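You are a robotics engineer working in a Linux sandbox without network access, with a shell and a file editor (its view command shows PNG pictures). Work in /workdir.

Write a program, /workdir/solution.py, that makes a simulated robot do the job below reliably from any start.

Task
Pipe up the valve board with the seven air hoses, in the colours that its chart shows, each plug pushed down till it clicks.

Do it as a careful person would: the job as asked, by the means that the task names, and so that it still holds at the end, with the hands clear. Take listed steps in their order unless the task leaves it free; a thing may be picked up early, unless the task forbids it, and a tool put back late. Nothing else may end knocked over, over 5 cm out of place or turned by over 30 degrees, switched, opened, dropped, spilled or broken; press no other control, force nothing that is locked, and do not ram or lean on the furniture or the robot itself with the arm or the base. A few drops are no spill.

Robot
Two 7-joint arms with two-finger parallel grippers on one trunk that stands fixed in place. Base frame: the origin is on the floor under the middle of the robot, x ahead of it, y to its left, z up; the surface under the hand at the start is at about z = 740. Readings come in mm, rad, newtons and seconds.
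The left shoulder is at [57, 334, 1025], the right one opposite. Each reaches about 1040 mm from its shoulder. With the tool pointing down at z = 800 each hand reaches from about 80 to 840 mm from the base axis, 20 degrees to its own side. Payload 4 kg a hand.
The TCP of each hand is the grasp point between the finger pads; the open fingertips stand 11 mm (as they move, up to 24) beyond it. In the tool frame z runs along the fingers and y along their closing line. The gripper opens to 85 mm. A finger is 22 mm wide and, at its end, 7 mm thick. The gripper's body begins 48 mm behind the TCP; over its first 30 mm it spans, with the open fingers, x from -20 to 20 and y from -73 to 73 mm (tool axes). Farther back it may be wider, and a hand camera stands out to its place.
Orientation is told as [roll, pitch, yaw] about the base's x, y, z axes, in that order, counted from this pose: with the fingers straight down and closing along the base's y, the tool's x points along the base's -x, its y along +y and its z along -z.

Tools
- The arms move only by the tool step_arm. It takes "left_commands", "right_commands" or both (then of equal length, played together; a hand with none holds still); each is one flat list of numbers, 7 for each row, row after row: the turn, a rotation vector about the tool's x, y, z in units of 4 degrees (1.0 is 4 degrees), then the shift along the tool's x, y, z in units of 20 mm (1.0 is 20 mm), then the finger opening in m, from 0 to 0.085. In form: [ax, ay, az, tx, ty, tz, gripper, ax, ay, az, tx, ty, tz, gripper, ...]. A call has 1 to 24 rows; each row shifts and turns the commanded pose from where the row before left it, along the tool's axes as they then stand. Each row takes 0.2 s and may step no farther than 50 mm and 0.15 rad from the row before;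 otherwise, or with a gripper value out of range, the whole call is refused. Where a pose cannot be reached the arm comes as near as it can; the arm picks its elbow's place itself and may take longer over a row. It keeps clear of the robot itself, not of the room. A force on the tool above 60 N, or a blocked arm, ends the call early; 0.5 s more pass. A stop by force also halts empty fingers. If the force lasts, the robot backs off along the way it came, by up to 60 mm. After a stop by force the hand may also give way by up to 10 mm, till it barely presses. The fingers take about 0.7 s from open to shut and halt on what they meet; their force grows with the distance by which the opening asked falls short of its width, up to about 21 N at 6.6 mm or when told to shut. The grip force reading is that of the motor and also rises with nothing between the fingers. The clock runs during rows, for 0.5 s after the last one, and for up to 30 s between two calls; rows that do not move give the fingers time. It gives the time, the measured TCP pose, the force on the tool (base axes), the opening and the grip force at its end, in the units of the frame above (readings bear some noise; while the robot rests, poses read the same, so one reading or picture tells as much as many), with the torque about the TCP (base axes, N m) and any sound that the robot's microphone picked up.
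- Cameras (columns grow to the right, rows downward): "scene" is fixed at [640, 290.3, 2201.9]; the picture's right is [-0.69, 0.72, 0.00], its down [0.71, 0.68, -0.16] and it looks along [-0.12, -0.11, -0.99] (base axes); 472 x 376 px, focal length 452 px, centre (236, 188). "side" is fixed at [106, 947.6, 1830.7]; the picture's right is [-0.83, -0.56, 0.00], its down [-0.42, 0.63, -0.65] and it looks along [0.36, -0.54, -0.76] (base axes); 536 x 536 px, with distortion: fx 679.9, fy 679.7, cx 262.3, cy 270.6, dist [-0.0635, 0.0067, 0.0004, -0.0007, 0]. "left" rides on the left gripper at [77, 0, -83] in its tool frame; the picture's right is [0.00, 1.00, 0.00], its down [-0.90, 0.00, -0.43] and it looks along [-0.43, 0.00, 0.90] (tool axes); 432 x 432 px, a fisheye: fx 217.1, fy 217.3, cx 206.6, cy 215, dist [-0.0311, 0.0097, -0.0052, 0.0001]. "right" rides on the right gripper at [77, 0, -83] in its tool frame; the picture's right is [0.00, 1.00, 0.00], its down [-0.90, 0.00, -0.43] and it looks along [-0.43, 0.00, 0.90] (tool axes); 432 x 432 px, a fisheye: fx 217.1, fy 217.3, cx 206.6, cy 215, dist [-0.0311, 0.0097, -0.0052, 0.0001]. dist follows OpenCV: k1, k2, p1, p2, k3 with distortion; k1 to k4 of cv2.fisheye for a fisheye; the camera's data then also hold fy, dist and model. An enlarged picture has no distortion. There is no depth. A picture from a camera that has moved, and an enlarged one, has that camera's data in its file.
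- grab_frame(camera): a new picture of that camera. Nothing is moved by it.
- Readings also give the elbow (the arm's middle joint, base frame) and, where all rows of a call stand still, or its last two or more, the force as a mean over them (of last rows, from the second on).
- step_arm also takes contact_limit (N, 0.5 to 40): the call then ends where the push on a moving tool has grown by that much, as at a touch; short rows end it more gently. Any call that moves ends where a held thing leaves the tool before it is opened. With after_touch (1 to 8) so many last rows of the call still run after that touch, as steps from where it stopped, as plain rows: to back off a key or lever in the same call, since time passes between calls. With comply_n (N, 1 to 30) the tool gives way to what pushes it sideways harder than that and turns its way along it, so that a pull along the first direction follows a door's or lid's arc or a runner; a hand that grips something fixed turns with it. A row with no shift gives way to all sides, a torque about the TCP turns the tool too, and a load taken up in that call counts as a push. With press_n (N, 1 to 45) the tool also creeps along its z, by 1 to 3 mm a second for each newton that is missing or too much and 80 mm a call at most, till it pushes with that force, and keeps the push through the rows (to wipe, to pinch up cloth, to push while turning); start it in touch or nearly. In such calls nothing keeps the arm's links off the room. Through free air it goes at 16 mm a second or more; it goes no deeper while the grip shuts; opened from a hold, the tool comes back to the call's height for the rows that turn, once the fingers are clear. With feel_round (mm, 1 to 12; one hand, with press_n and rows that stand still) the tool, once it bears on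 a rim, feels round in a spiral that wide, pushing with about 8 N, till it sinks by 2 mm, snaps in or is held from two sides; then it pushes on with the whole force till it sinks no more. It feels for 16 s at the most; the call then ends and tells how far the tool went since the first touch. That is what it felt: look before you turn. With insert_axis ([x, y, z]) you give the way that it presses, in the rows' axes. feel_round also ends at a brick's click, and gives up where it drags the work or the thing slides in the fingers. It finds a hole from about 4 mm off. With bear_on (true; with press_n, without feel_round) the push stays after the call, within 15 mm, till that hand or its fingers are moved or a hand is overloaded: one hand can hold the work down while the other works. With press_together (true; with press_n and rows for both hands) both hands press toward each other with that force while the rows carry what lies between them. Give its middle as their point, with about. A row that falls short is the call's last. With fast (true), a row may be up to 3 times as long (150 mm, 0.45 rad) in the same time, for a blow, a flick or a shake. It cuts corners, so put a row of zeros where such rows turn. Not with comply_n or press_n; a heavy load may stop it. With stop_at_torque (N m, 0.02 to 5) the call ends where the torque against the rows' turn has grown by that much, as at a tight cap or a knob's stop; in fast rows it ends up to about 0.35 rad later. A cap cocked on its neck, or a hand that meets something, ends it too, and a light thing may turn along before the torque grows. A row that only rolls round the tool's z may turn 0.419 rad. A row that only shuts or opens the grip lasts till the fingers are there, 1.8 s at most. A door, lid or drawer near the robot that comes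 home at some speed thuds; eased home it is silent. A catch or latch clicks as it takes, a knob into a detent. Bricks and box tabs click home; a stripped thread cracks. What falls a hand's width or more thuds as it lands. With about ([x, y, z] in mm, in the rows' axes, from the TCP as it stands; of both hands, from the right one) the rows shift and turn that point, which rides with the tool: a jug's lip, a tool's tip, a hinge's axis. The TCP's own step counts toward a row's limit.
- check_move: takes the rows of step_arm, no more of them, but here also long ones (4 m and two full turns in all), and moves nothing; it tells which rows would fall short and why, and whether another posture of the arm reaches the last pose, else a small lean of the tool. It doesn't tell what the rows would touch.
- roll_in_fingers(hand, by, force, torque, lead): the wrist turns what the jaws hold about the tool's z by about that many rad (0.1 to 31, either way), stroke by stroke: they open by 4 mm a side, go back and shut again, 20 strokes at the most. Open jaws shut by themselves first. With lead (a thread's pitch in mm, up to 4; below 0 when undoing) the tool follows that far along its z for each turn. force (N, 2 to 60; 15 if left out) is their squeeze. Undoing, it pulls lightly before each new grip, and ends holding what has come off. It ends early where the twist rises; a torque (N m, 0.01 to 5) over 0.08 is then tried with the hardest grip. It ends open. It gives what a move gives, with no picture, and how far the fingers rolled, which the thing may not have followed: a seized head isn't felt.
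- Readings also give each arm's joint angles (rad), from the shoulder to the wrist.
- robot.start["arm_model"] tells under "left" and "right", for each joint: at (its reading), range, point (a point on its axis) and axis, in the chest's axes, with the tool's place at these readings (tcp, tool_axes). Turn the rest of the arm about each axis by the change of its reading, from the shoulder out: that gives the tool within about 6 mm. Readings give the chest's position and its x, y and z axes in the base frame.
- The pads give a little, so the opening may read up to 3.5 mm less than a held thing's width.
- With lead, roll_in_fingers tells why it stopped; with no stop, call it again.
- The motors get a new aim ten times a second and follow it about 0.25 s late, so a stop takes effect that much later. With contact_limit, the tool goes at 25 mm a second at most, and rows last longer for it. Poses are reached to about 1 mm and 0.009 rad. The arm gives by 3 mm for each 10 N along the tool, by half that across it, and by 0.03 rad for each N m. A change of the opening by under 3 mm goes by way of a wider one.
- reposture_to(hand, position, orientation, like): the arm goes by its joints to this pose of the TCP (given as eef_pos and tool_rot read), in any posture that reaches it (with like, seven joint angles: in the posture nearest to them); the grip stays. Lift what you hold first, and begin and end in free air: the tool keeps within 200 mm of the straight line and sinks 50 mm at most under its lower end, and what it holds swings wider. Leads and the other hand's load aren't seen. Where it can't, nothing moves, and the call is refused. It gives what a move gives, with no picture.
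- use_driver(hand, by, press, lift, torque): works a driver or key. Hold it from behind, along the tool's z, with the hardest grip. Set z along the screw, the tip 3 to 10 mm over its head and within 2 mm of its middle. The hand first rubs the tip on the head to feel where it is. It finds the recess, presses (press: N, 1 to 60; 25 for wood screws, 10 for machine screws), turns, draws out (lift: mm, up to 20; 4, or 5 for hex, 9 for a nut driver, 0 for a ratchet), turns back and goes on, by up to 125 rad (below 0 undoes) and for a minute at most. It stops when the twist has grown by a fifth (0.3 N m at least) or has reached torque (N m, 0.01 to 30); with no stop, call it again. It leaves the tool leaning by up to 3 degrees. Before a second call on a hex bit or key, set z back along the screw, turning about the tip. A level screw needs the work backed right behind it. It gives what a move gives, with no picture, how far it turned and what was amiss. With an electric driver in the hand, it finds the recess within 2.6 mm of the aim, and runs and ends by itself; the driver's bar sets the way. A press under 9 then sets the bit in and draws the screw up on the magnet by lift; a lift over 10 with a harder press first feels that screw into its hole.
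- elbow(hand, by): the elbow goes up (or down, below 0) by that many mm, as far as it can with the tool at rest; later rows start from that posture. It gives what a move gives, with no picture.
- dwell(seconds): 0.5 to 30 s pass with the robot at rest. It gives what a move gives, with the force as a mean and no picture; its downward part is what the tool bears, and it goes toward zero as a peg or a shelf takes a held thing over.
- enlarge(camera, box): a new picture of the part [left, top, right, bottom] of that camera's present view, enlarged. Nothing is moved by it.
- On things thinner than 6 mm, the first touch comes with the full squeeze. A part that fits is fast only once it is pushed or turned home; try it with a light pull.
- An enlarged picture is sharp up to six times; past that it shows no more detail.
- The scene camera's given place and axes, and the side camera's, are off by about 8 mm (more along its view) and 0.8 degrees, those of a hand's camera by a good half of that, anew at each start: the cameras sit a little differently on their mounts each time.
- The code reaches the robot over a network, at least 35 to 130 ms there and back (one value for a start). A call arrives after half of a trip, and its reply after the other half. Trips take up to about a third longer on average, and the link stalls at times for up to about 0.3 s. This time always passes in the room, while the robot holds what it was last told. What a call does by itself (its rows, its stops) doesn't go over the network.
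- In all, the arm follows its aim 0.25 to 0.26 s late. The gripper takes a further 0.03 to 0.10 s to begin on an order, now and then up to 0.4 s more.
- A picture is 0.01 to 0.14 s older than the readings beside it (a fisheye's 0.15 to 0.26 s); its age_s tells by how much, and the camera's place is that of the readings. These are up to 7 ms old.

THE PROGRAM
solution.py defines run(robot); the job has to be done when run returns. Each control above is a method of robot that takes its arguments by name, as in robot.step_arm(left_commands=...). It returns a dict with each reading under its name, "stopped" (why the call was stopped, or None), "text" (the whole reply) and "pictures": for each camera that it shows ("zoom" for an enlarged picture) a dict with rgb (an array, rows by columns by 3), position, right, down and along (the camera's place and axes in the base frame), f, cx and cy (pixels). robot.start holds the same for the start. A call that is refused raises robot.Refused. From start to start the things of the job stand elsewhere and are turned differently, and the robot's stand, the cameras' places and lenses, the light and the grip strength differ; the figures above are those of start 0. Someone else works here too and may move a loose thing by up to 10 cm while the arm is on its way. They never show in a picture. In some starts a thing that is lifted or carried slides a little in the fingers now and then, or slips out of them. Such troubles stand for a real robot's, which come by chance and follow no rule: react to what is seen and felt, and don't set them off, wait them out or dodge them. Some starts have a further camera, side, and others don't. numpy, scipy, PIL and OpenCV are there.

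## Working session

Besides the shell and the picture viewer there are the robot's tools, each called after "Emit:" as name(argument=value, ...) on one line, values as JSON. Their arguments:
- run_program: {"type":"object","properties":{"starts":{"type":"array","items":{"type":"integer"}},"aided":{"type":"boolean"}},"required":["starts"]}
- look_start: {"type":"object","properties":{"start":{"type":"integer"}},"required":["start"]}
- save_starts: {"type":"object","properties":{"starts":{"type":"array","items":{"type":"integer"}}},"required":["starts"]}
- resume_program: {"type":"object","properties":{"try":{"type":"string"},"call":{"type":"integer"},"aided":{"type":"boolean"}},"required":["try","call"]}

Start 0 reads:
clock: 0.0
left_eef_pos: [464.9, 281.8, 1062.5]
left_tool_rot: [0.0, -0.002, 0.002]
left_wrist_force: [0.1, 0.1, 0.0]
left_wrist_torque: [0.0, 0.0, -0.01]
left_opening: 85.2
left_gripper_force: 0.0
left_joint angles: [-0.599, 0.41, -1.058, 1.506, 0.36, 1.431, 2.669]
left_elbow: [189.5, 427.4, 1411.7]
right_eef_pos: [449.1, -98.6, 1070.7]
right_tool_rot: [0.0, 0.0, 0.0]
right_wrist_force: [-0.1, 0.2, -1.1]
right_wrist_torque: [-0.01, 0.0, 0.04]
right_opening: 85.1
right_gripper_force: 0.0
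right_joint angles: [0.278, 0.37, -0.386, 1.351, 0.138, 1.447, 2.485]
right_elbow: [206.3, -294.3, 1418.3]
chest position: [-0.2, -0.1, 1024.9]
chest axes: [[1.0, 0.0004, 0.0], [-0.0004, 1.0, 0.0], [0.0, 0.0, 1.0]]
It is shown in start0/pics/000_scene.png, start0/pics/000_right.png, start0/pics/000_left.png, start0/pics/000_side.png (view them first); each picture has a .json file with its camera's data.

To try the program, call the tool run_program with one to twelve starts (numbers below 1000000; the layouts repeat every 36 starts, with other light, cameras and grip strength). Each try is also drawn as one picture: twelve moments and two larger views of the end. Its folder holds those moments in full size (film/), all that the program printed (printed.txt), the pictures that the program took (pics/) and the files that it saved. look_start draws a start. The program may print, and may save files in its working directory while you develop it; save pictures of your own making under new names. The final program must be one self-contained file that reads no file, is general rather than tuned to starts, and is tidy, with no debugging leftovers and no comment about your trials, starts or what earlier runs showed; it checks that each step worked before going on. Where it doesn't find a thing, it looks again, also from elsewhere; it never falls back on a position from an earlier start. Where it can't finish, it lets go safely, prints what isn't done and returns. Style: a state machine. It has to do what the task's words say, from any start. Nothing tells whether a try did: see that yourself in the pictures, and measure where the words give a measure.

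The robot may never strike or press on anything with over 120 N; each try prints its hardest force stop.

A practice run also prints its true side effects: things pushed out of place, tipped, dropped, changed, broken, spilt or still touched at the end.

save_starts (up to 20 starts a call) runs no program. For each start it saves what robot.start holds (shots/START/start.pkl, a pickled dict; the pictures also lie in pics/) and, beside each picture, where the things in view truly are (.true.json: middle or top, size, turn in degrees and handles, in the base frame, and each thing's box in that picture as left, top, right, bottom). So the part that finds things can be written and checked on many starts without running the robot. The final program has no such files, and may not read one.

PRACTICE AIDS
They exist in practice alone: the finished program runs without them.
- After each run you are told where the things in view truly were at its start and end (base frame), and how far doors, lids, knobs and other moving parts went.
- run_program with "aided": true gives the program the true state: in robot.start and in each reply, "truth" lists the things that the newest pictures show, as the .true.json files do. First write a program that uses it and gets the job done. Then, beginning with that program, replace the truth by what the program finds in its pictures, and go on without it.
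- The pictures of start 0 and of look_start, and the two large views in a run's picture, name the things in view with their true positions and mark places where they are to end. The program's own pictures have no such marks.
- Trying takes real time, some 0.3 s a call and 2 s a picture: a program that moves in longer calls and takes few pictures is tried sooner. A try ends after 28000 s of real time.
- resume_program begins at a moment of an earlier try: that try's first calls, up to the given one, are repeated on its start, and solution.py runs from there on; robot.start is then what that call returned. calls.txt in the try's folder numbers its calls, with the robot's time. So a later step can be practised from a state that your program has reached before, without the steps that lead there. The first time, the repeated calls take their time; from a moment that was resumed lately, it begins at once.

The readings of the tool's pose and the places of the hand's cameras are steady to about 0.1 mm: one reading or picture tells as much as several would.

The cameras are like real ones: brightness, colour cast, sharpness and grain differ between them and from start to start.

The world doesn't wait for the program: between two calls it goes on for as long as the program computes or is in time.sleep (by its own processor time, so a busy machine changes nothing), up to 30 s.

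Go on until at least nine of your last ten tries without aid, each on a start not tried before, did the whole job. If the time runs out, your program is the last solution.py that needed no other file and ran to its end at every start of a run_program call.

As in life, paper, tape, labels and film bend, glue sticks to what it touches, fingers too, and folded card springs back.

```bash
cd /workdir; ls -laR . | head -50; cat start0/pics/*.json; nproc; free -g; python3 -c "import cv2, numpy, scipy; print(cv2.__version__, numpy.__version__, scipy.__version__)"
```

```text
.:
total 16
drwxr-xr-x  4 agent agent 4096 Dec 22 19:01 .
drwxr-xr-x 22 root  root  4096 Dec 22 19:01 ..
drwxr-xr-x  2 agent agent 4096 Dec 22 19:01 pics
drwxr-xr-x  3 agent agent 4096 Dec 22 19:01 start0

./pics:
total 8
drwxr-xr-x 2 agent agent 4096 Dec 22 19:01 .
drwxr-xr-x 4 agent agent 4096 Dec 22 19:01 ..

./start0:
total 12
drwxr-xr-x 3 agent agent 4096 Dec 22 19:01 .
drwxr-xr-x 4 agent agent 4096 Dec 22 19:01 ..
drwxr-xr-x 2 agent agent 4096 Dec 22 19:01 pics

./start0/pics:
total 1220
drwxr-xr-x 2 agent agent   4096 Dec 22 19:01 .
drwxr-xr-x 3 agent agent   4096 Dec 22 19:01 ..
-rw-r--r-- 1 agent agent    272 Jan  1  1970 000_left.json
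-rw-r--r-- 1 agent agent 259215 Jan  1  1970 000_left.png
-rw-r--r-- 1 agent agent    273 Jan  1  1970 000_right.json
-rw-r--r-- 1 agent agent 258715 Jan  1  1970 000_right.png
-rw-r--r-- 1 agent agent    196 Jan  1  1970 000_scene.json
-rw-r--r-- 1 agent agent 281374 Jan  1  1970 000_scene.png
-rw-r--r-- 1 agent agent    273 Jan  1  1970 000_side.json
-rw-r--r-- 1 agent agent 417473 Jan  1  1970 000_side.png
{"position": [387.0, 283.0, 1145.1], "right": [-0.0008, 1.0, -0.0012], "down": [0.9024, 0.0012, 0.4308], "along": [0.4308, -0.0007, -0.9024], "f": 217.1, "cx": 206.6, "cy": 215.0, "fy": 217.3, "dist": [-0.0311, 0.0097, -0.0052, 0.0001], "model": "fisheye", "age_s": 0.198}{"position": [371.5, -100.0, 1153.7], "right": [-0.0002, 1.0, -0.0006], "down": [0.9029, 0.0004, 0.4297], "along": [0.4297, -0.0005, -0.9029], "f": 217.1, "cx": 206.6, "cy": 215.0, "fy": 217.3, "dist": [-0.0311, 0.0097, -0.0052, 0.0001], "model": "fisheye", "age_s": 0.211}{"position": [640.0, 290.3, 2201.9], "right": [-0.6922, 0.7217, 0.0], "down": [0.7119, 0.6828, -0.1641], "along": [-0.1184, -0.1136, -0.9864], "f": 452.1, "cx": 236.0, "cy": 188.0, "age_s": 0.078}{"position": [106.0, 947.6, 1830.7], "right": [-0.83, -0.5577, 0.0], "down": [-0.4233, 0.6301, -0.651], "along": [0.3631, -0.5404, -0.7591], "f": 679.9, "cx": 262.3, "cy": 270.6, "fy": 679.7, "dist": [-0.0635, 0.0067, 0.0004, -0.0007, 0], "model": "radial", "age_s": 0.056}2
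               total        used        free      shared  buff/cache   available
Mem:               3           0           3           0           0           3
Swap:              0           0           0
4.12.0 2.3.5 1.16.1
```

View /workdir/start0/pics/000_scene.png

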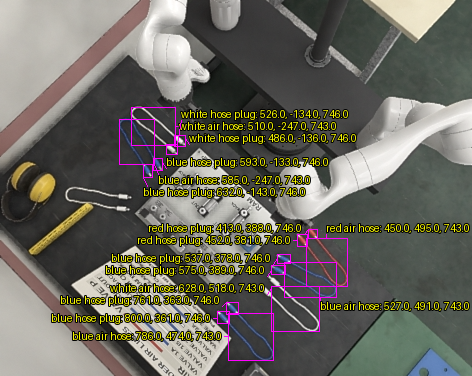

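View /workdir/start0/pics/000_side.png

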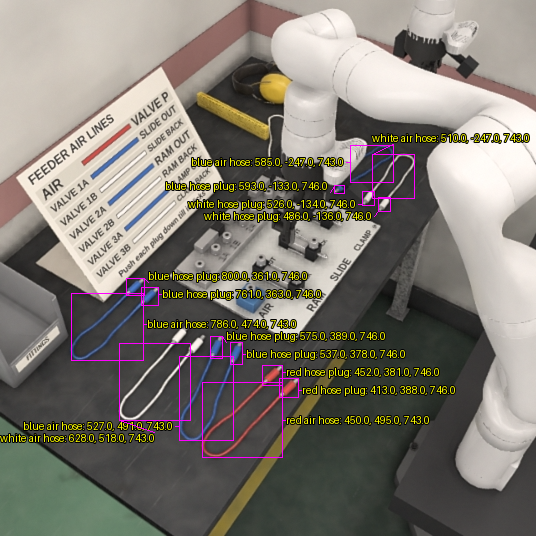

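View /workdir/start0/pics/000_left.png

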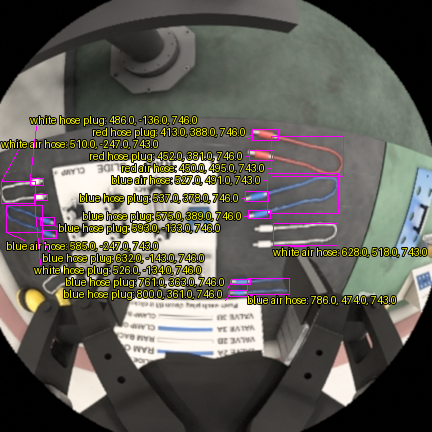

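View /workdir/start0/pics/000_right.png

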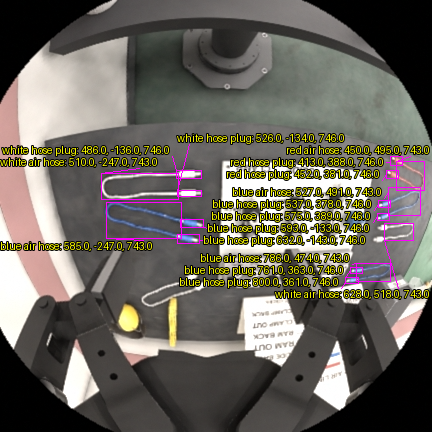

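Emit:
save_starts(starts=[0,1,2,3,4,5,6,7,8,9,10,11,12,13,14,15,16,17,18,19])

```text
shots/0: start.pkl, pics/000_scene.true.json, pics/000_right.true.json, pics/000_left.true.json, pics/000_side.true.json
shots/1: start.pkl, pics/000_scene.true.json, pics/000_right.true.json, pics/000_left.true.json, pics/000_side.true.json
shots/2: start.pkl, pics/000_scene.true.json, pics/000_right.true.json, pics/000_left.true.json, pics/000_side.true.json
shots/3: start.pkl, pics/000_scene.true.json, pics/000_right.true.json, pics/000_left.true.json, pics/000_side.true.json
shots/4: start.pkl, pics/000_scene.true.json, pics/000_right.true.json, pics/000_left.true.json, pics/000_side.true.json
shots/5: start.pkl, pics/000_scene.true.json, pics/000_right.true.json, pics/000_left.true.json, pics/000_side.true.json
shots/6: start.pkl, pics/000_scene.true.json, pics/000_right.true.json, pics/000_left.true.json, pics/000_side.true.json
shots/7: start.pkl, pics/000_scene.true.json, pics/000_right.true.json, pics/000_left.true.json, pics/000_side.true.json
shots/8: start.pkl, pics/000_scene.true.json, pics/000_right.true.json, pics/000_left.true.json, pics/000_side.true.json
shots/9: start.pkl, pics/000_scene.true.json, pics/000_right.true.json, pics/000_left.true.json, pics/000_side.true.json
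shots/10: start.pkl, pics/000_scene.true.json, pics/000_right.true.json, pics/000_left.true.json, pics/000_side.true.json
shots/11: start.pkl, pics/000_scene.true.json, pics/000_right.true.json, pics/000_left.true.json, pics/000_side.true.json
shots/12: start.pkl, pics/000_scene.true.json, pics/000_right.true.json, pics/000_left.true.json, pics/000_side.true.json
shots/13: start.pkl, pics/000_scene.true.json, pics/000_right.true.json, pics/000_left.true.json, pics/000_side.true.json
shots/14: start.pkl, pics/000_scene.true.json, pics/000_right.true.json, pics/000_left.true.json, pics/000_side.true.json
shots/15: start.pkl, pics/000_scene.true.json, pics/000_right.true.json, pics/000_left.true.json, pics/000_side.true.json
shots/16: start.pkl, pics/000_scene.true.json, pics/000_right.true.json, pics/000_left.true.json, pics/000_side.true.json
shots/17: start.pkl, pics/000_scene.true.json, pics/000_right.true.json, pics/000_left.true.json, pics/000_side.true.json
shots/18: start.pkl, pics/000_scene.true.json, pics/000_right.true.json, pics/000_left.true.json, pics/000_side.true.json
shots/19: start.pkl, pics/000_scene.true.json, pics/000_right.true.json, pics/000_left.true.json, pics/000_side.true.json
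```

```bash
cd /workdir; ls -la shots/0 shots/0/pics; python3 -c "
import pickle, json
s=pickle.load(open('shots/0/start.pkl','rb'))
for k,v in s.items():
    if k=='pictures':
        for c,p in v.items():
            print(c,{a:(b.shape if a=='rgb' else b) for a,b in p.items()})
    else: print(k,v)
"; cat shots/0/pics/000_scene.true.json
```

```text
shots/0:
total 2476
drwxr-xr-x  3 agent agent    4096 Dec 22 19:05 .
drwxr-xr-x 22 agent agent    4096 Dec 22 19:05 ..
drwxr-xr-x  2 agent agent    4096 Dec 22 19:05 pics
-rw-r--r--  1 agent agent 2519403 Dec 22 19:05 start.pkl

shots/0/pics:
total 1172
drwxr-xr-x 2 agent agent   4096 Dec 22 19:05 .
drwxr-xr-x 3 agent agent   4096 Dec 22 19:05 ..
-rw-r--r-- 1 agent agent    272 Jan  1  1970 000_left.json
-rw-r--r-- 1 agent agent 239239 Jan  1  1970 000_left.png
-rw-r--r-- 1 agent agent   3028 Jan  1  1970 000_left.true.json
-rw-r--r-- 1 agent agent    273 Jan  1  1970 000_right.json
-rw-r--r-- 1 agent agent 243233 Jan  1  1970 000_right.png
-rw-r--r-- 1 agent agent   3042 Jan  1  1970 000_right.true.json
-rw-r--r-- 1 agent agent    196 Jan  1  1970 000_scene.json
-rw-r--r-- 1 agent agent 265620 Jan  1  1970 000_scene.png
-rw-r--r-- 1 agent agent   3042 Jan  1  1970 000_scene.true.json
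-rw-r--r-- 1 agent agent    273 Jan  1  1970 000_side.json
-rw-r--r-- 1 agent agent 401722 Jan  1  1970 000_side.png
-rw-r--r-- 1 agent agent   3012 Jan  1  1970 000_side.true.json
stopped None
text clock: 0.0
left_eef_pos: [464.9, 281.8, 1062.5]
left_tool_rot: [0.0, -0.002, 0.002]
left_wrist_force: [0.1, 0.1, 0.0]
left_wrist_torque: [0.0, 0.0, -0.01]
left_opening: 85.2
left_gripper_force: 0.0
left_joint angles: [-0.599, 0.41, -1.058, 1.506, 0.36, 1.431, 2.669]
left_elbow: [189.5, 427.4, 1411.7]
right_eef_pos: [449.1, -98.6, 1070.7]
right_tool_rot: [0.0, 0.0, 0.0]
right_wrist_force: [-0.1, 0.2, -1.1]
right_wrist_torque: [-0.01, 0.0, 0.04]
right_opening: 85.1
right_gripper_force: 0.0
right_joint angles: [0.278, 0.37, -0.386, 1.351, 0.138, 1.447, 2.485]
right_elbow: [206.3, -294.3, 1418.3]
chest position: [-0.2, -0.1, 1024.9]
chest axes: [[1.0, 0.0004, 0.0], [-0.0004, 1.0, 0.0], [0.0, 0.0, 1.0]]
clock 0.0
left_eef_pos [464.9, 281.8, 1062.5]
left_tool_rot [0.0, -0.002, 0.002]
left_wrist_force [0.1, 0.1, 0.0]
left_wrist_torque [0.0, 0.0, -0.01]
left_opening 85.2
left_gripper_force 0.0
left_joint angles [-0.599, 0.41, -1.058, 1.506, 0.36, 1.431, 2.669]
left_elbow [189.5, 427.4, 1411.7]
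right_eef_pos [449.1, -98.6, 1070.7]
right_tool_rot [0.0, 0.0, 0.0]
right_wrist_force [-0.1, 0.2, -1.1]
right_wrist_torque [-0.01, 0.0, 0.04]
right_opening 85.1
right_gripper_force 0.0
right_joint angles [0.278, 0.37, -0.386, 1.351, 0.138, 1.447, 2.485]
right_elbow [206.3, -294.3, 1418.3]
chest position [-0.2, -0.1, 1024.9]
chest axes [[1.0, 0.0004, 0.0], [-0.0004, 1.0, 0.0], [0.0, 0.0, 1.0]]
scene {'position': array([ 640. ,  290.3, 2201.9]), 'right': array([-0.6922,  0.7217,  0.    ]), 'down': array([ 0.7119,  0.6828, -0.1641]), 'along': array([-0.1184, -0.1136, -0.9864]), 'f': 452.1, 'cx': 236.0, 'cy': 188.0, 'age_s': 0.078, 'rgb': (376, 472, 3)}
right {'position': array([ 371.5, -100. , 1153.7]), 'right': array([-2.e-04,  1.e+00, -6.e-04]), 'down': array([9.029e-01, 4.000e-04, 4.297e-01]), 'along': array([ 4.297e-01, -5.000e-04, -9.029e-01]), 'f': 217.1, 'cx': 206.6, 'cy': 215.0, 'fy': 217.3, 'dist': array([-0.0311,  0.0097, -0.0052,  0.0001]), 'model': 'fisheye', 'age_s': 0.211, 'rgb': (432, 432, 3)}
left {'position': array([ 387. ,  283. , 1145.1]), 'right': array([-8.0e-04,  1.0e+00, -1.2e-03]), 'down': array([0.9024, 0.0012, 0.4308]), 'along': array([ 4.308e-01, -7.000e-04, -9.024e-01]), 'f': 217.1, 'cx': 206.6, 'cy': 215.0, 'fy': 217.3, 'dist': array([-0.0311,  0.0097, -0.0052,  0.0001]), 'model': 'fisheye', 'age_s': 0.198, 'rgb': (432, 432, 3)}
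side {'position': array([ 106. ,  947.6, 1830.7]), 'right': array([-0.83  , -0.5577,  0.    ]), 'down': array([-0.4233,  0.6301, -0.651 ]), 'along': array([ 0.3631, -0.5404, -0.7591]), 'f': 679.9, 'cx': 262.3, 'cy': 270.6, 'fy': 679.7, 'dist': array([-0.0635,  0.0067,  0.0004, -0.0007,  0.    ]), 'model': 'radial', 'age_s': 0.056, 'rgb': (536, 536, 3)}
arm_model {'left': {'at': [-0.59935, 0.41085, -1.05732, 1.50674, 0.35884, 1.43169, 2.66913], 'range': [[-3.05433, 3.05433], [-2.19911, 2.19911], [-3.05433, 3.05433], [0.03491, 2.53073], [-3.05433, 3.05433], [-2.04204, 2.04204], [-3.05433, 3.05433]], 'point': [[60.0, 330.0, -128.4], [57.0, 334.4, 0.0], [122.8, 387.1, 192.9], [189.7, 429.0, 388.0], [371.2, 329.8, 361.6], [464.6, 282.0, 347.0], [464.8, 281.7, 179.6]], 'axis': [[0.0, 0.0, -1.0], [-0.5641, 0.8257, 0.0], [0.3298, 0.2253, 0.9168], [0.3823, 0.856, -0.3479], [0.8825, -0.4499, -0.1372], [0.4542, 0.8909, 0.0], [0.0013, -0.0007, -1.0]], 'slides': [False, False, False, False, False, False, False], 'tcp': [464.9, 281.6, 37.5], 'tool_axes': [[-1.0, -0.001, -0.0013], [-0.001, 1.0, -0.0007], [0.0013, -0.0007, -1.0]]}, 'right': {'at': [0.27681, 0.37001, -0.38624, 1.35019, 0.13771, 1.44758, 2.48587], 'range': [[-3.05433, 3.05433], [-2.19911, 2.19911], [-3.05433, 3.05433], [0.03491, 2.53073], [-3.05433, 3.05433], [-2.04204, 2.04204], [-3.05433, 3.05433]], 'point': [[60.0, -330.0, -128.4], [61.5, -335.2, 0.0], [136.4, -320.5, 196.1], [205.8, -294.7, 393.2], [365.9, -163.4, 368.4], [449.1, -99.1, 355.4], [449.0, -99.0, 188.0]], 'axis': [[0.0, 0.0, 1.0], [-0.2733, 0.9619, 0.0], [-0.3478, -0.0988, -0.9323], [-0.5909, 0.7951, 0.1362], [-0.7864, -0.6054, 0.1228], [-0.6101, 0.7924, -0.0001], [-0.0001, 0.0, 1.0]], 'slides': [False, False, False, False, False, False, False], 'tcp': [449.1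, -99.0, 45.9], 'tool_axes': [[-1.0, -0.0004, -0.0001], [-0.0004, 1.0, 0.0], [0.0001, 0.0, -1.0]]}}
{"time_s": 0.0, "things": [{"name": "red air hose", "centre": [450.0, 495.0, 743.0], "corners": [[416.0, 410.0, 746.0], [456.0, 403.0, 746.0], [478.0, 564.0, 742.0], [447.0, 568.0, 742.0]], "top_z": 746.0, "box": [306, 238, 347, 286]}, {"name": "red hose plug", "centre": [413.0, 388.0, 746.0], "size": [13.0, 13.0, 47.0], "yaw": 170.0, "tilt": 90, "foot_top_z": [740.0, 753.0], "box": [308, 229, 317, 238]}, {"name": "red hose plug", "centre": [452.0, 381.0, 746.0], "size": [13.0, 13.0, 47.0], "yaw": -9.0, "tilt": 90, "foot_top_z": [740.0, 753.0], "box": [297, 234, 307, 246]}, {"name": "blue air hose", "centre": [527.0, 491.0, 743.0], "corners": [[495.0, 562.0, 742.0], [531.0, 400.0, 746.0], [570.0, 410.0, 746.0], [523.0, 564.0, 742.0]], "top_z": 746.0, "box": [284, 262, 336, 297]}, {"name": "blue hose plug", "centre": [537.0, 378.0, 746.0], "size": [13.0, 13.0, 47.0], "yaw": -165.0, "tilt": 90, "foot_top_z": [740.0, 753.0], "box": [277, 254, 290, 263]}, {"name": "blue hose plug", "centre": [575.0, 389.0, 746.0], "size": [13.0, 13.0, 47.0], "yaw": 16.0, "tilt": 90, "foot_top_z": [740.0, 753.0], "box": [271, 265, 285, 274]}, {"name": "blue air hose", "centre": [585.0, -247.0, 743.0], "corners": [[551.0, -313.0, 742.0], [580.0, -327.0, 742.0], [626.0, -165.0, 746.0], [588.0, -155.0, 746.0]], "top_z": 746.0, "box": [119, 119, 154, 164]}, {"name": "blue hose plug", "centre": [593.0, -133.0, 746.0], "size": [13.0, 13.0, 47.0], "yaw": 165.0, "tilt": 90, "foot_top_z": [740.0, 753.0], "box": [153, 158, 162, 170]}, {"name": "blue hose plug", "centre": [632.0, -143.0, 746.0], "size": [13.0, 13.0, 47.0], "yaw": -14.0, "tilt": 90, "foot_top_z": [740.0, 753.0], "box": [143, 164, 152, 177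]}, {"name": "blue air hose", "centre": [786.0, 474.0, 743.0], "corners": [[762.0, 386.0, 746.0], [802.0, 384.0, 746.0], [804.0, 545.0, 742.0], [776.0, 551.0, 742.0]], "top_z": 746.0, "box": [228, 313, 273, 360]}, {"name": "blue hose plug", "centre": [761.0, 363.0, 746.0], "size": [13.0, 13.0, 47.0], "yaw": 177.0, "tilt": 90, "foot_top_z": [740.0, 753.0], "box": [226, 302, 238, 314]}, {"name": "blue hose plug", "centre": [800.0, 361.0, 746.0], "size": [13.0, 13.0, 47.0], "yaw": -2.0, "tilt": 90, "foot_top_z": [740.0, 753.0], "box": [217, 311, 229, 323]}, {"name": "white air hose", "centre": [510.0, -247.0, 743.0], "corners": [[486.0, -158.0, 746.0], [499.0, -322.0, 742.0], [530.0, -321.0, 742.0], [526.0, -157.0, 746.0]], "top_z": 746.0, "box": [131, 107, 175, 145]}, {"name": "white hose plug", "centre": [486.0, -136.0, 746.0], "size": [13.0, 13.0, 47.0], "yaw": -178.0, "tilt": 90, "foot_top_z": [740.0, 753.0], "box": [174, 135, 185, 146]}, {"name": "white hose plug", "centre": [526.0, -134.0, 746.0], "size": [13.0, 13.0, 47.0], "yaw": -178.0, "tilt": 90, "foot_top_z": [740.0, 753.0], "box": [166, 144, 177, 154]}, {"name": "white air hose", "centre": [628.0, 518.0, 743.0], "corners": [[610.0, 591.0, 742.0], [610.0, 428.0, 746.0], [650.0, 428.0, 746.0], [637.0, 596.0, 742.0]], "top_z": 746.0, "box": [271, 286, 319, 331]}]}
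```

```bash
cd /workdir; mkdir -p v; python3 -c "
import cv2, numpy as np
for cam,sc in (('scene',1),('side',1)):
  for g in range(2):
    ims=[]
    for i in range(g*10,g*10+9):
        im=cv2.imread(f'shots/{i}/pics/000_{cam}.png')
        im=cv2.resize(im,(600,500))
        cv2.putText(im,str(i),(5,25),0,1,(0,255,255),2)
        ims.append(im)
    cv2.imwrite(f'v/{cam}{g}.png',np.vstack([np.hstack(ims[k*3:k*3+3]) for k in range(3)]))
im=cv2.imread('shots/0/pics/000_side.png'); cv2.imwrite('v/a.png',cv2.resize(im,None,fx=2.5,fy=2.5,interpolation=cv2.INTER_CUBIC))
"; for i in $(seq 0 19); do python3 -c "
import cv2
print($i,[cv2.imread(f'shots/$i/pics/000_{c}.png').shape for c in ('scene','side','left','right')])"; done
```

```text
0 [(376, 472, 3), (536, 536, 3), (432, 432, 3), (432, 432, 3)]
1 [(376, 472, 3), (536, 536, 3), (432, 432, 3), (432, 432, 3)]
2 [(376, 472, 3), (536, 536, 3), (432, 432, 3), (432, 432, 3)]
3 [(376, 472, 3), (536, 536, 3), (432, 432, 3), (432, 432, 3)]
4 [(376, 472, 3), (536, 536, 3), (432, 432, 3), (432, 432, 3)]
5 [(376, 472, 3), (536, 536, 3), (432, 432, 3), (432, 432, 3)]
6 [(376, 472, 3), (536, 536, 3), (432, 432, 3), (432, 432, 3)]
7 [(376, 472, 3), (536, 536, 3), (432, 432, 3), (432, 432, 3)]
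8 [(376, 472, 3), (536, 536, 3), (432, 432, 3), (432, 432, 3)]
9 [(376, 472, 3), (536, 536, 3), (432, 432, 3), (432, 432, 3)]
10 [(376, 472, 3), (536, 536, 3), (432, 432, 3), (432, 432, 3)]
11 [(376, 472, 3), (536, 536, 3), (432, 432, 3), (432, 432, 3)]
12 [(376, 472, 3), (536, 536, 3), (432, 432, 3), (432, 432, 3)]
13 [(376, 472, 3), (536, 536, 3), (432, 432, 3), (432, 432, 3)]
14 [(376, 472, 3), (536, 536, 3), (432, 432, 3), (432, 432, 3)]
15 [(376, 472, 3), (536, 536, 3), (432, 432, 3), (432, 432, 3)]
16 [(376, 472, 3), (536, 536, 3), (432, 432, 3), (432, 432, 3)]
17 [(376, 472, 3), (536, 536, 3), (432, 432, 3), (432, 432, 3)]
18 [(376, 472, 3), (536, 536, 3), (432, 432, 3), (432, 432, 3)]
19 [(376, 472, 3), (536, 536, 3), (432, 432, 3), (432, 432, 3)]
```

View /workdir/v/a.png

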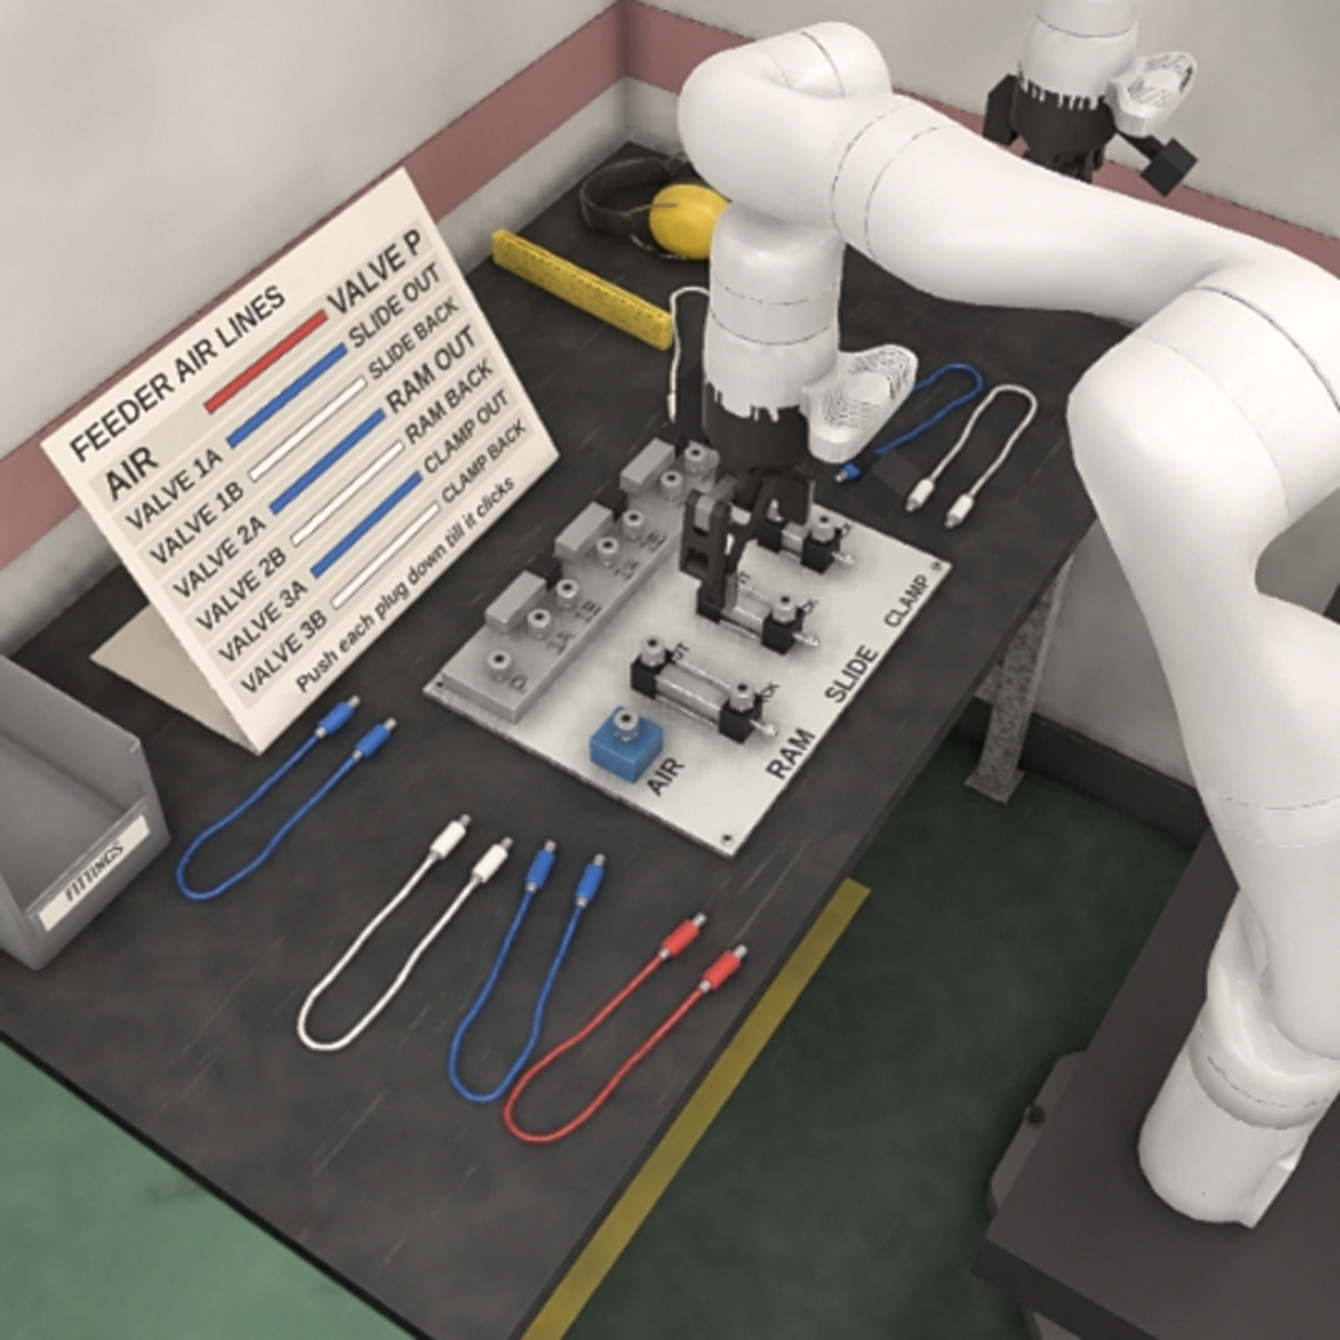

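View /workdir/v/scene0.png

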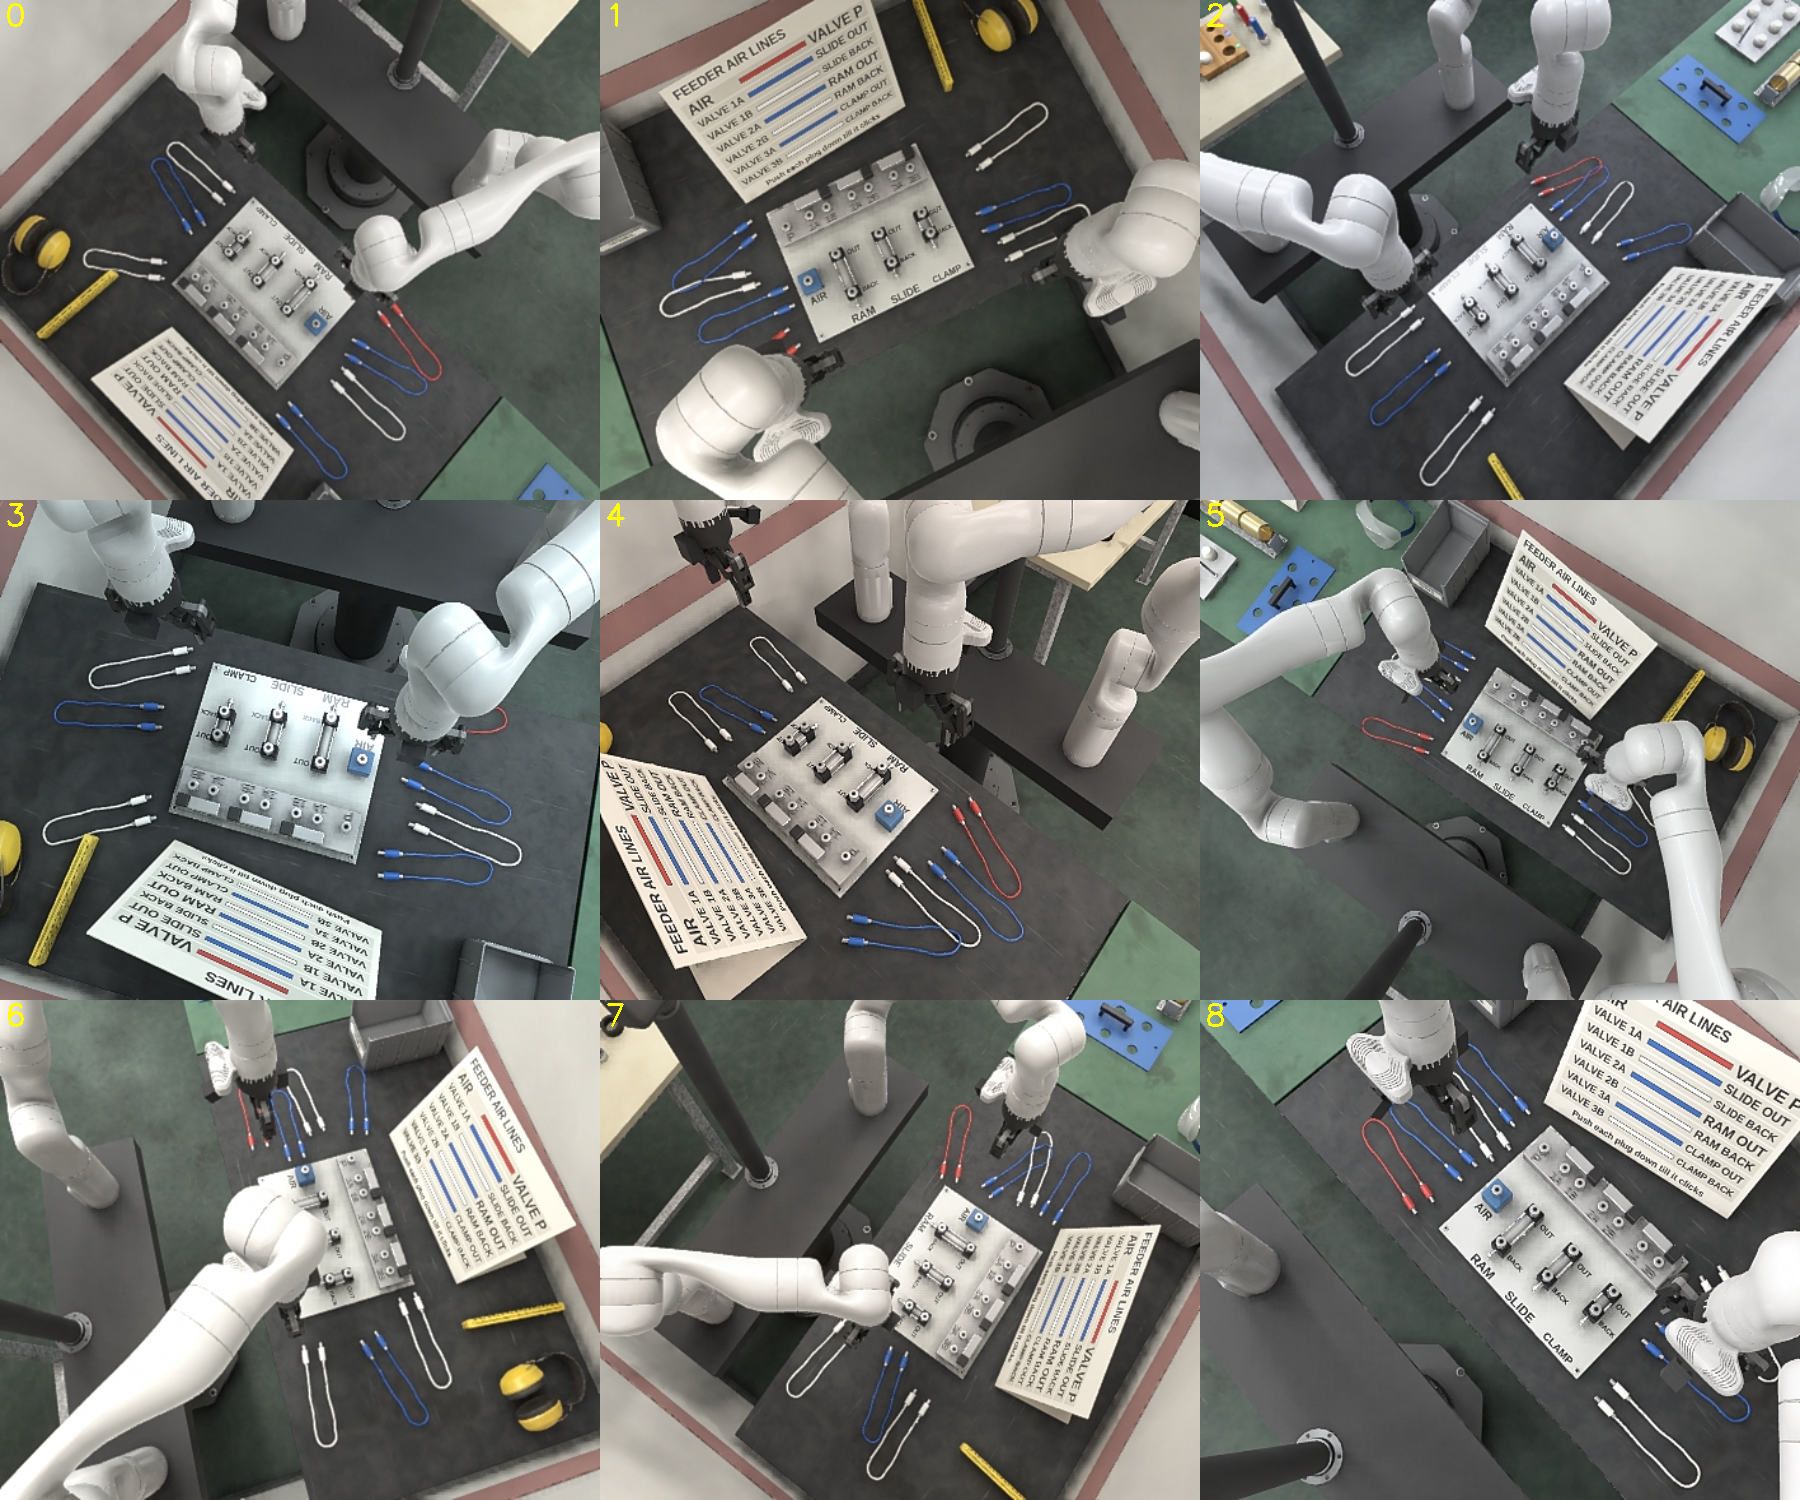

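View /workdir/v/scene1.png

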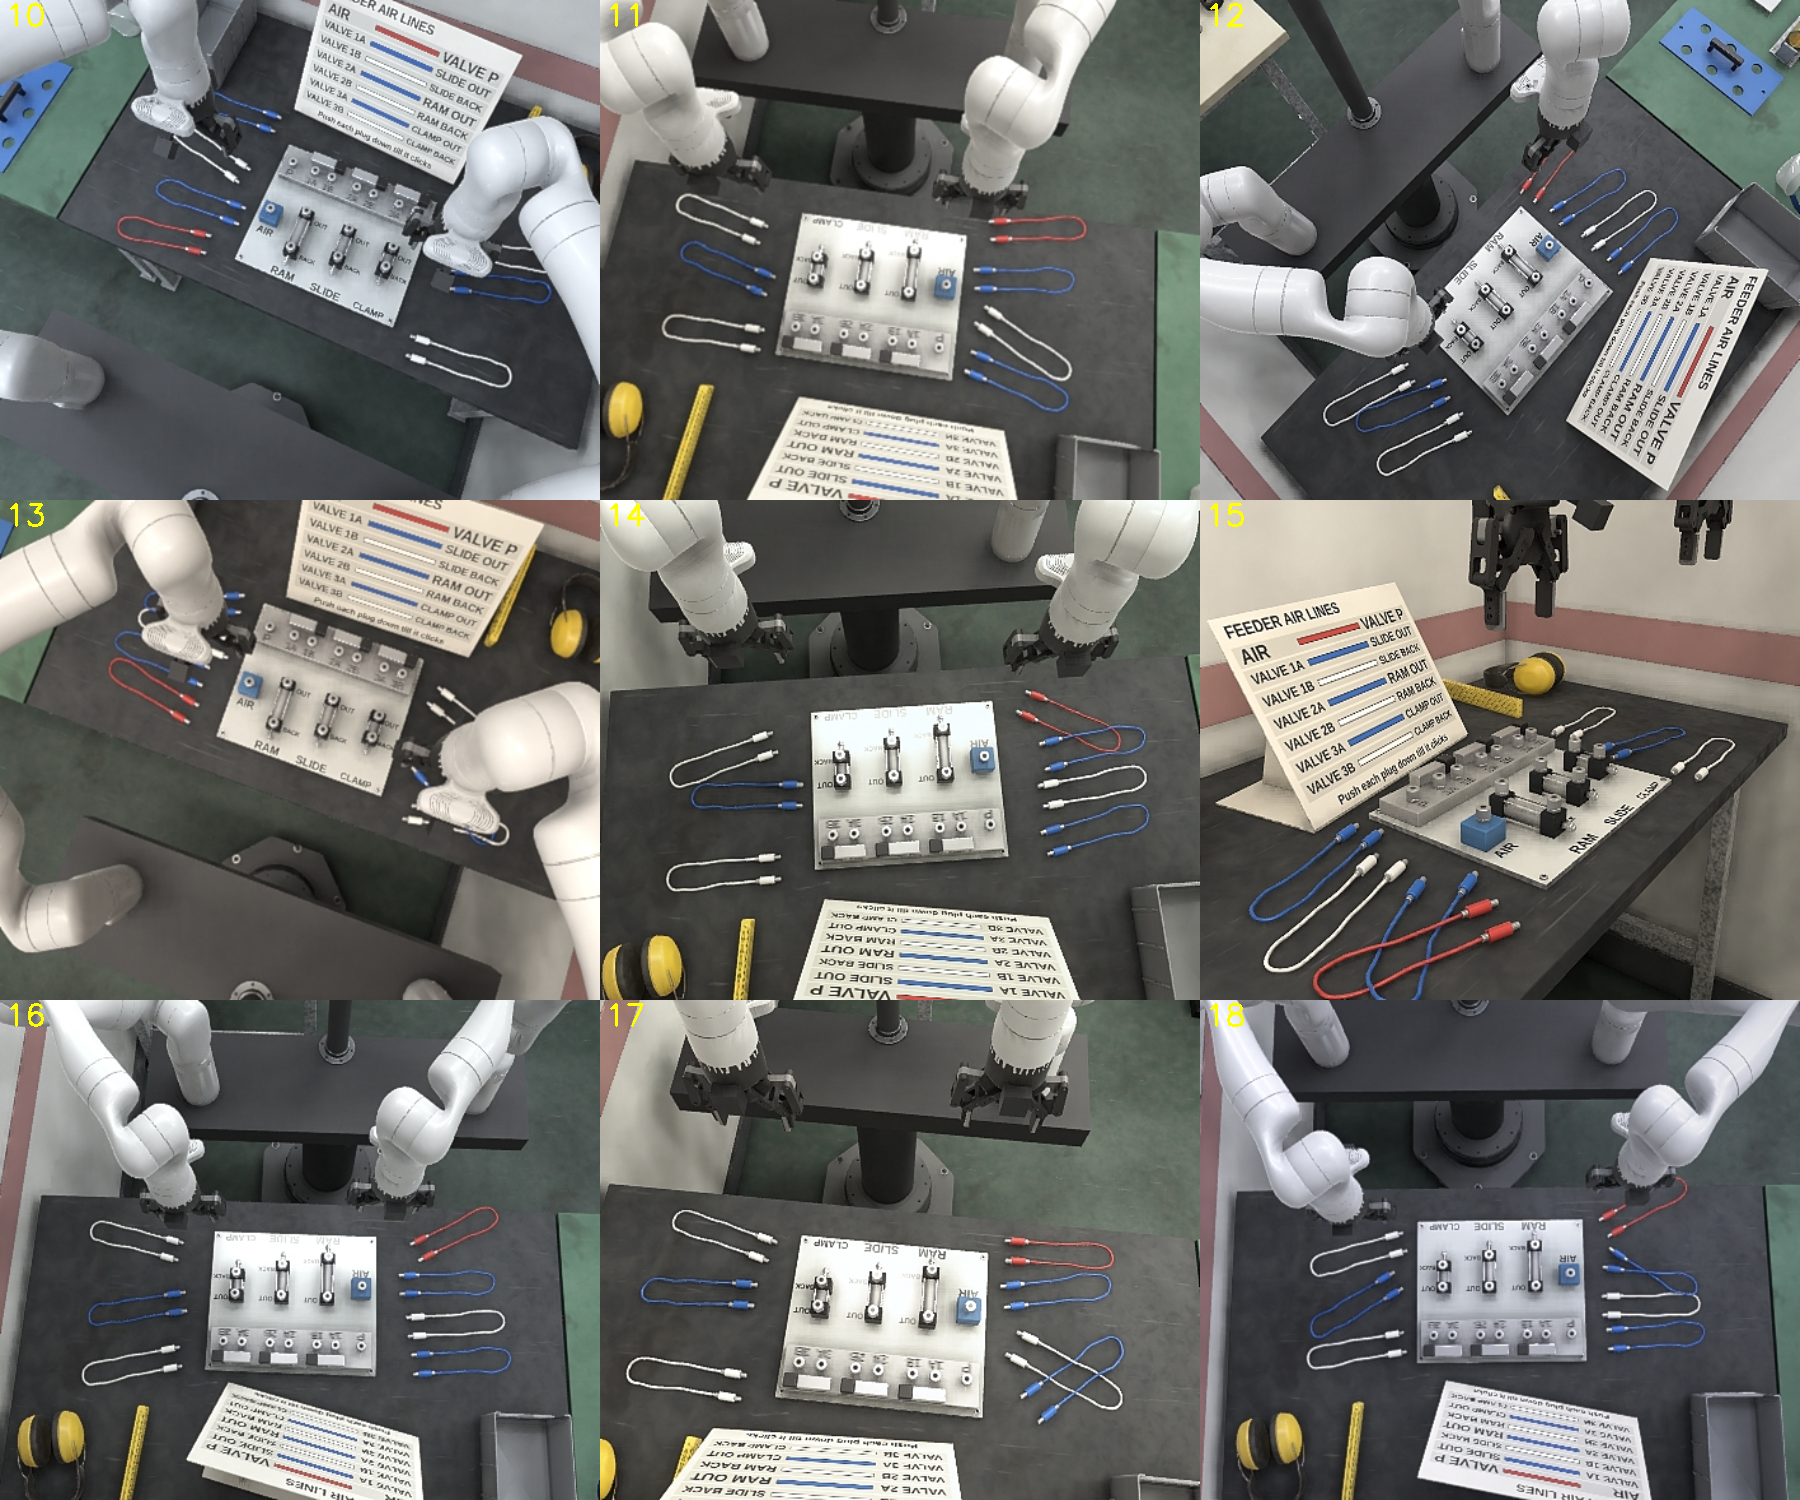

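Emit:
save_starts(starts=[20,21,22,23,24,25,26,27,28,29,30,31,32,33,34,35])

```text
shots/20: start.pkl, pics/000_scene.true.json, pics/000_right.true.json, pics/000_left.true.json, pics/000_side.true.json
shots/21: start.pkl, pics/000_scene.true.json, pics/000_right.true.json, pics/000_left.true.json, pics/000_side.true.json
shots/22: start.pkl, pics/000_scene.true.json, pics/000_right.true.json, pics/000_left.true.json, pics/000_side.true.json
shots/23: start.pkl, pics/000_scene.true.json, pics/000_right.true.json, pics/000_left.true.json, pics/000_side.true.json
shots/24: start.pkl, pics/000_scene.true.json, pics/000_right.true.json, pics/000_left.true.json, pics/000_side.true.json
shots/25: start.pkl, pics/000_scene.true.json, pics/000_right.true.json, pics/000_left.true.json, pics/000_side.true.json
shots/26: start.pkl, pics/000_scene.true.json, pics/000_right.true.json, pics/000_left.true.json, pics/000_side.true.json
shots/27: start.pkl, pics/000_scene.true.json, pics/000_right.true.json, pics/000_left.true.json, pics/000_side.true.json
shots/28: start.pkl, pics/000_scene.true.json, pics/000_right.true.json, pics/000_left.true.json, pics/000_side.true.json
shots/29: start.pkl, pics/000_scene.true.json, pics/000_right.true.json, pics/000_left.true.json, pics/000_side.true.json
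shots/30: start.pkl, pics/000_scene.true.json, pics/000_right.true.json, pics/000_left.true.json, pics/000_side.true.json
shots/31: start.pkl, pics/000_scene.true.json, pics/000_right.true.json, pics/000_left.true.json, pics/000_side.true.json
shots/32: start.pkl, pics/000_scene.true.json, pics/000_right.true.json, pics/000_left.true.json, pics/000_side.true.json
shots/33: start.pkl, pics/000_scene.true.json, pics/000_right.true.json, pics/000_left.true.json, pics/000_side.true.json
shots/34: start.pkl, pics/000_scene.true.json, pics/000_right.true.json, pics/000_left.true.json, pics/000_side.true.json
shots/35: start.pkl, pics/000_scene.true.json, pics/000_right.true.json, pics/000_left.true.json, pics/000_side.true.json
```

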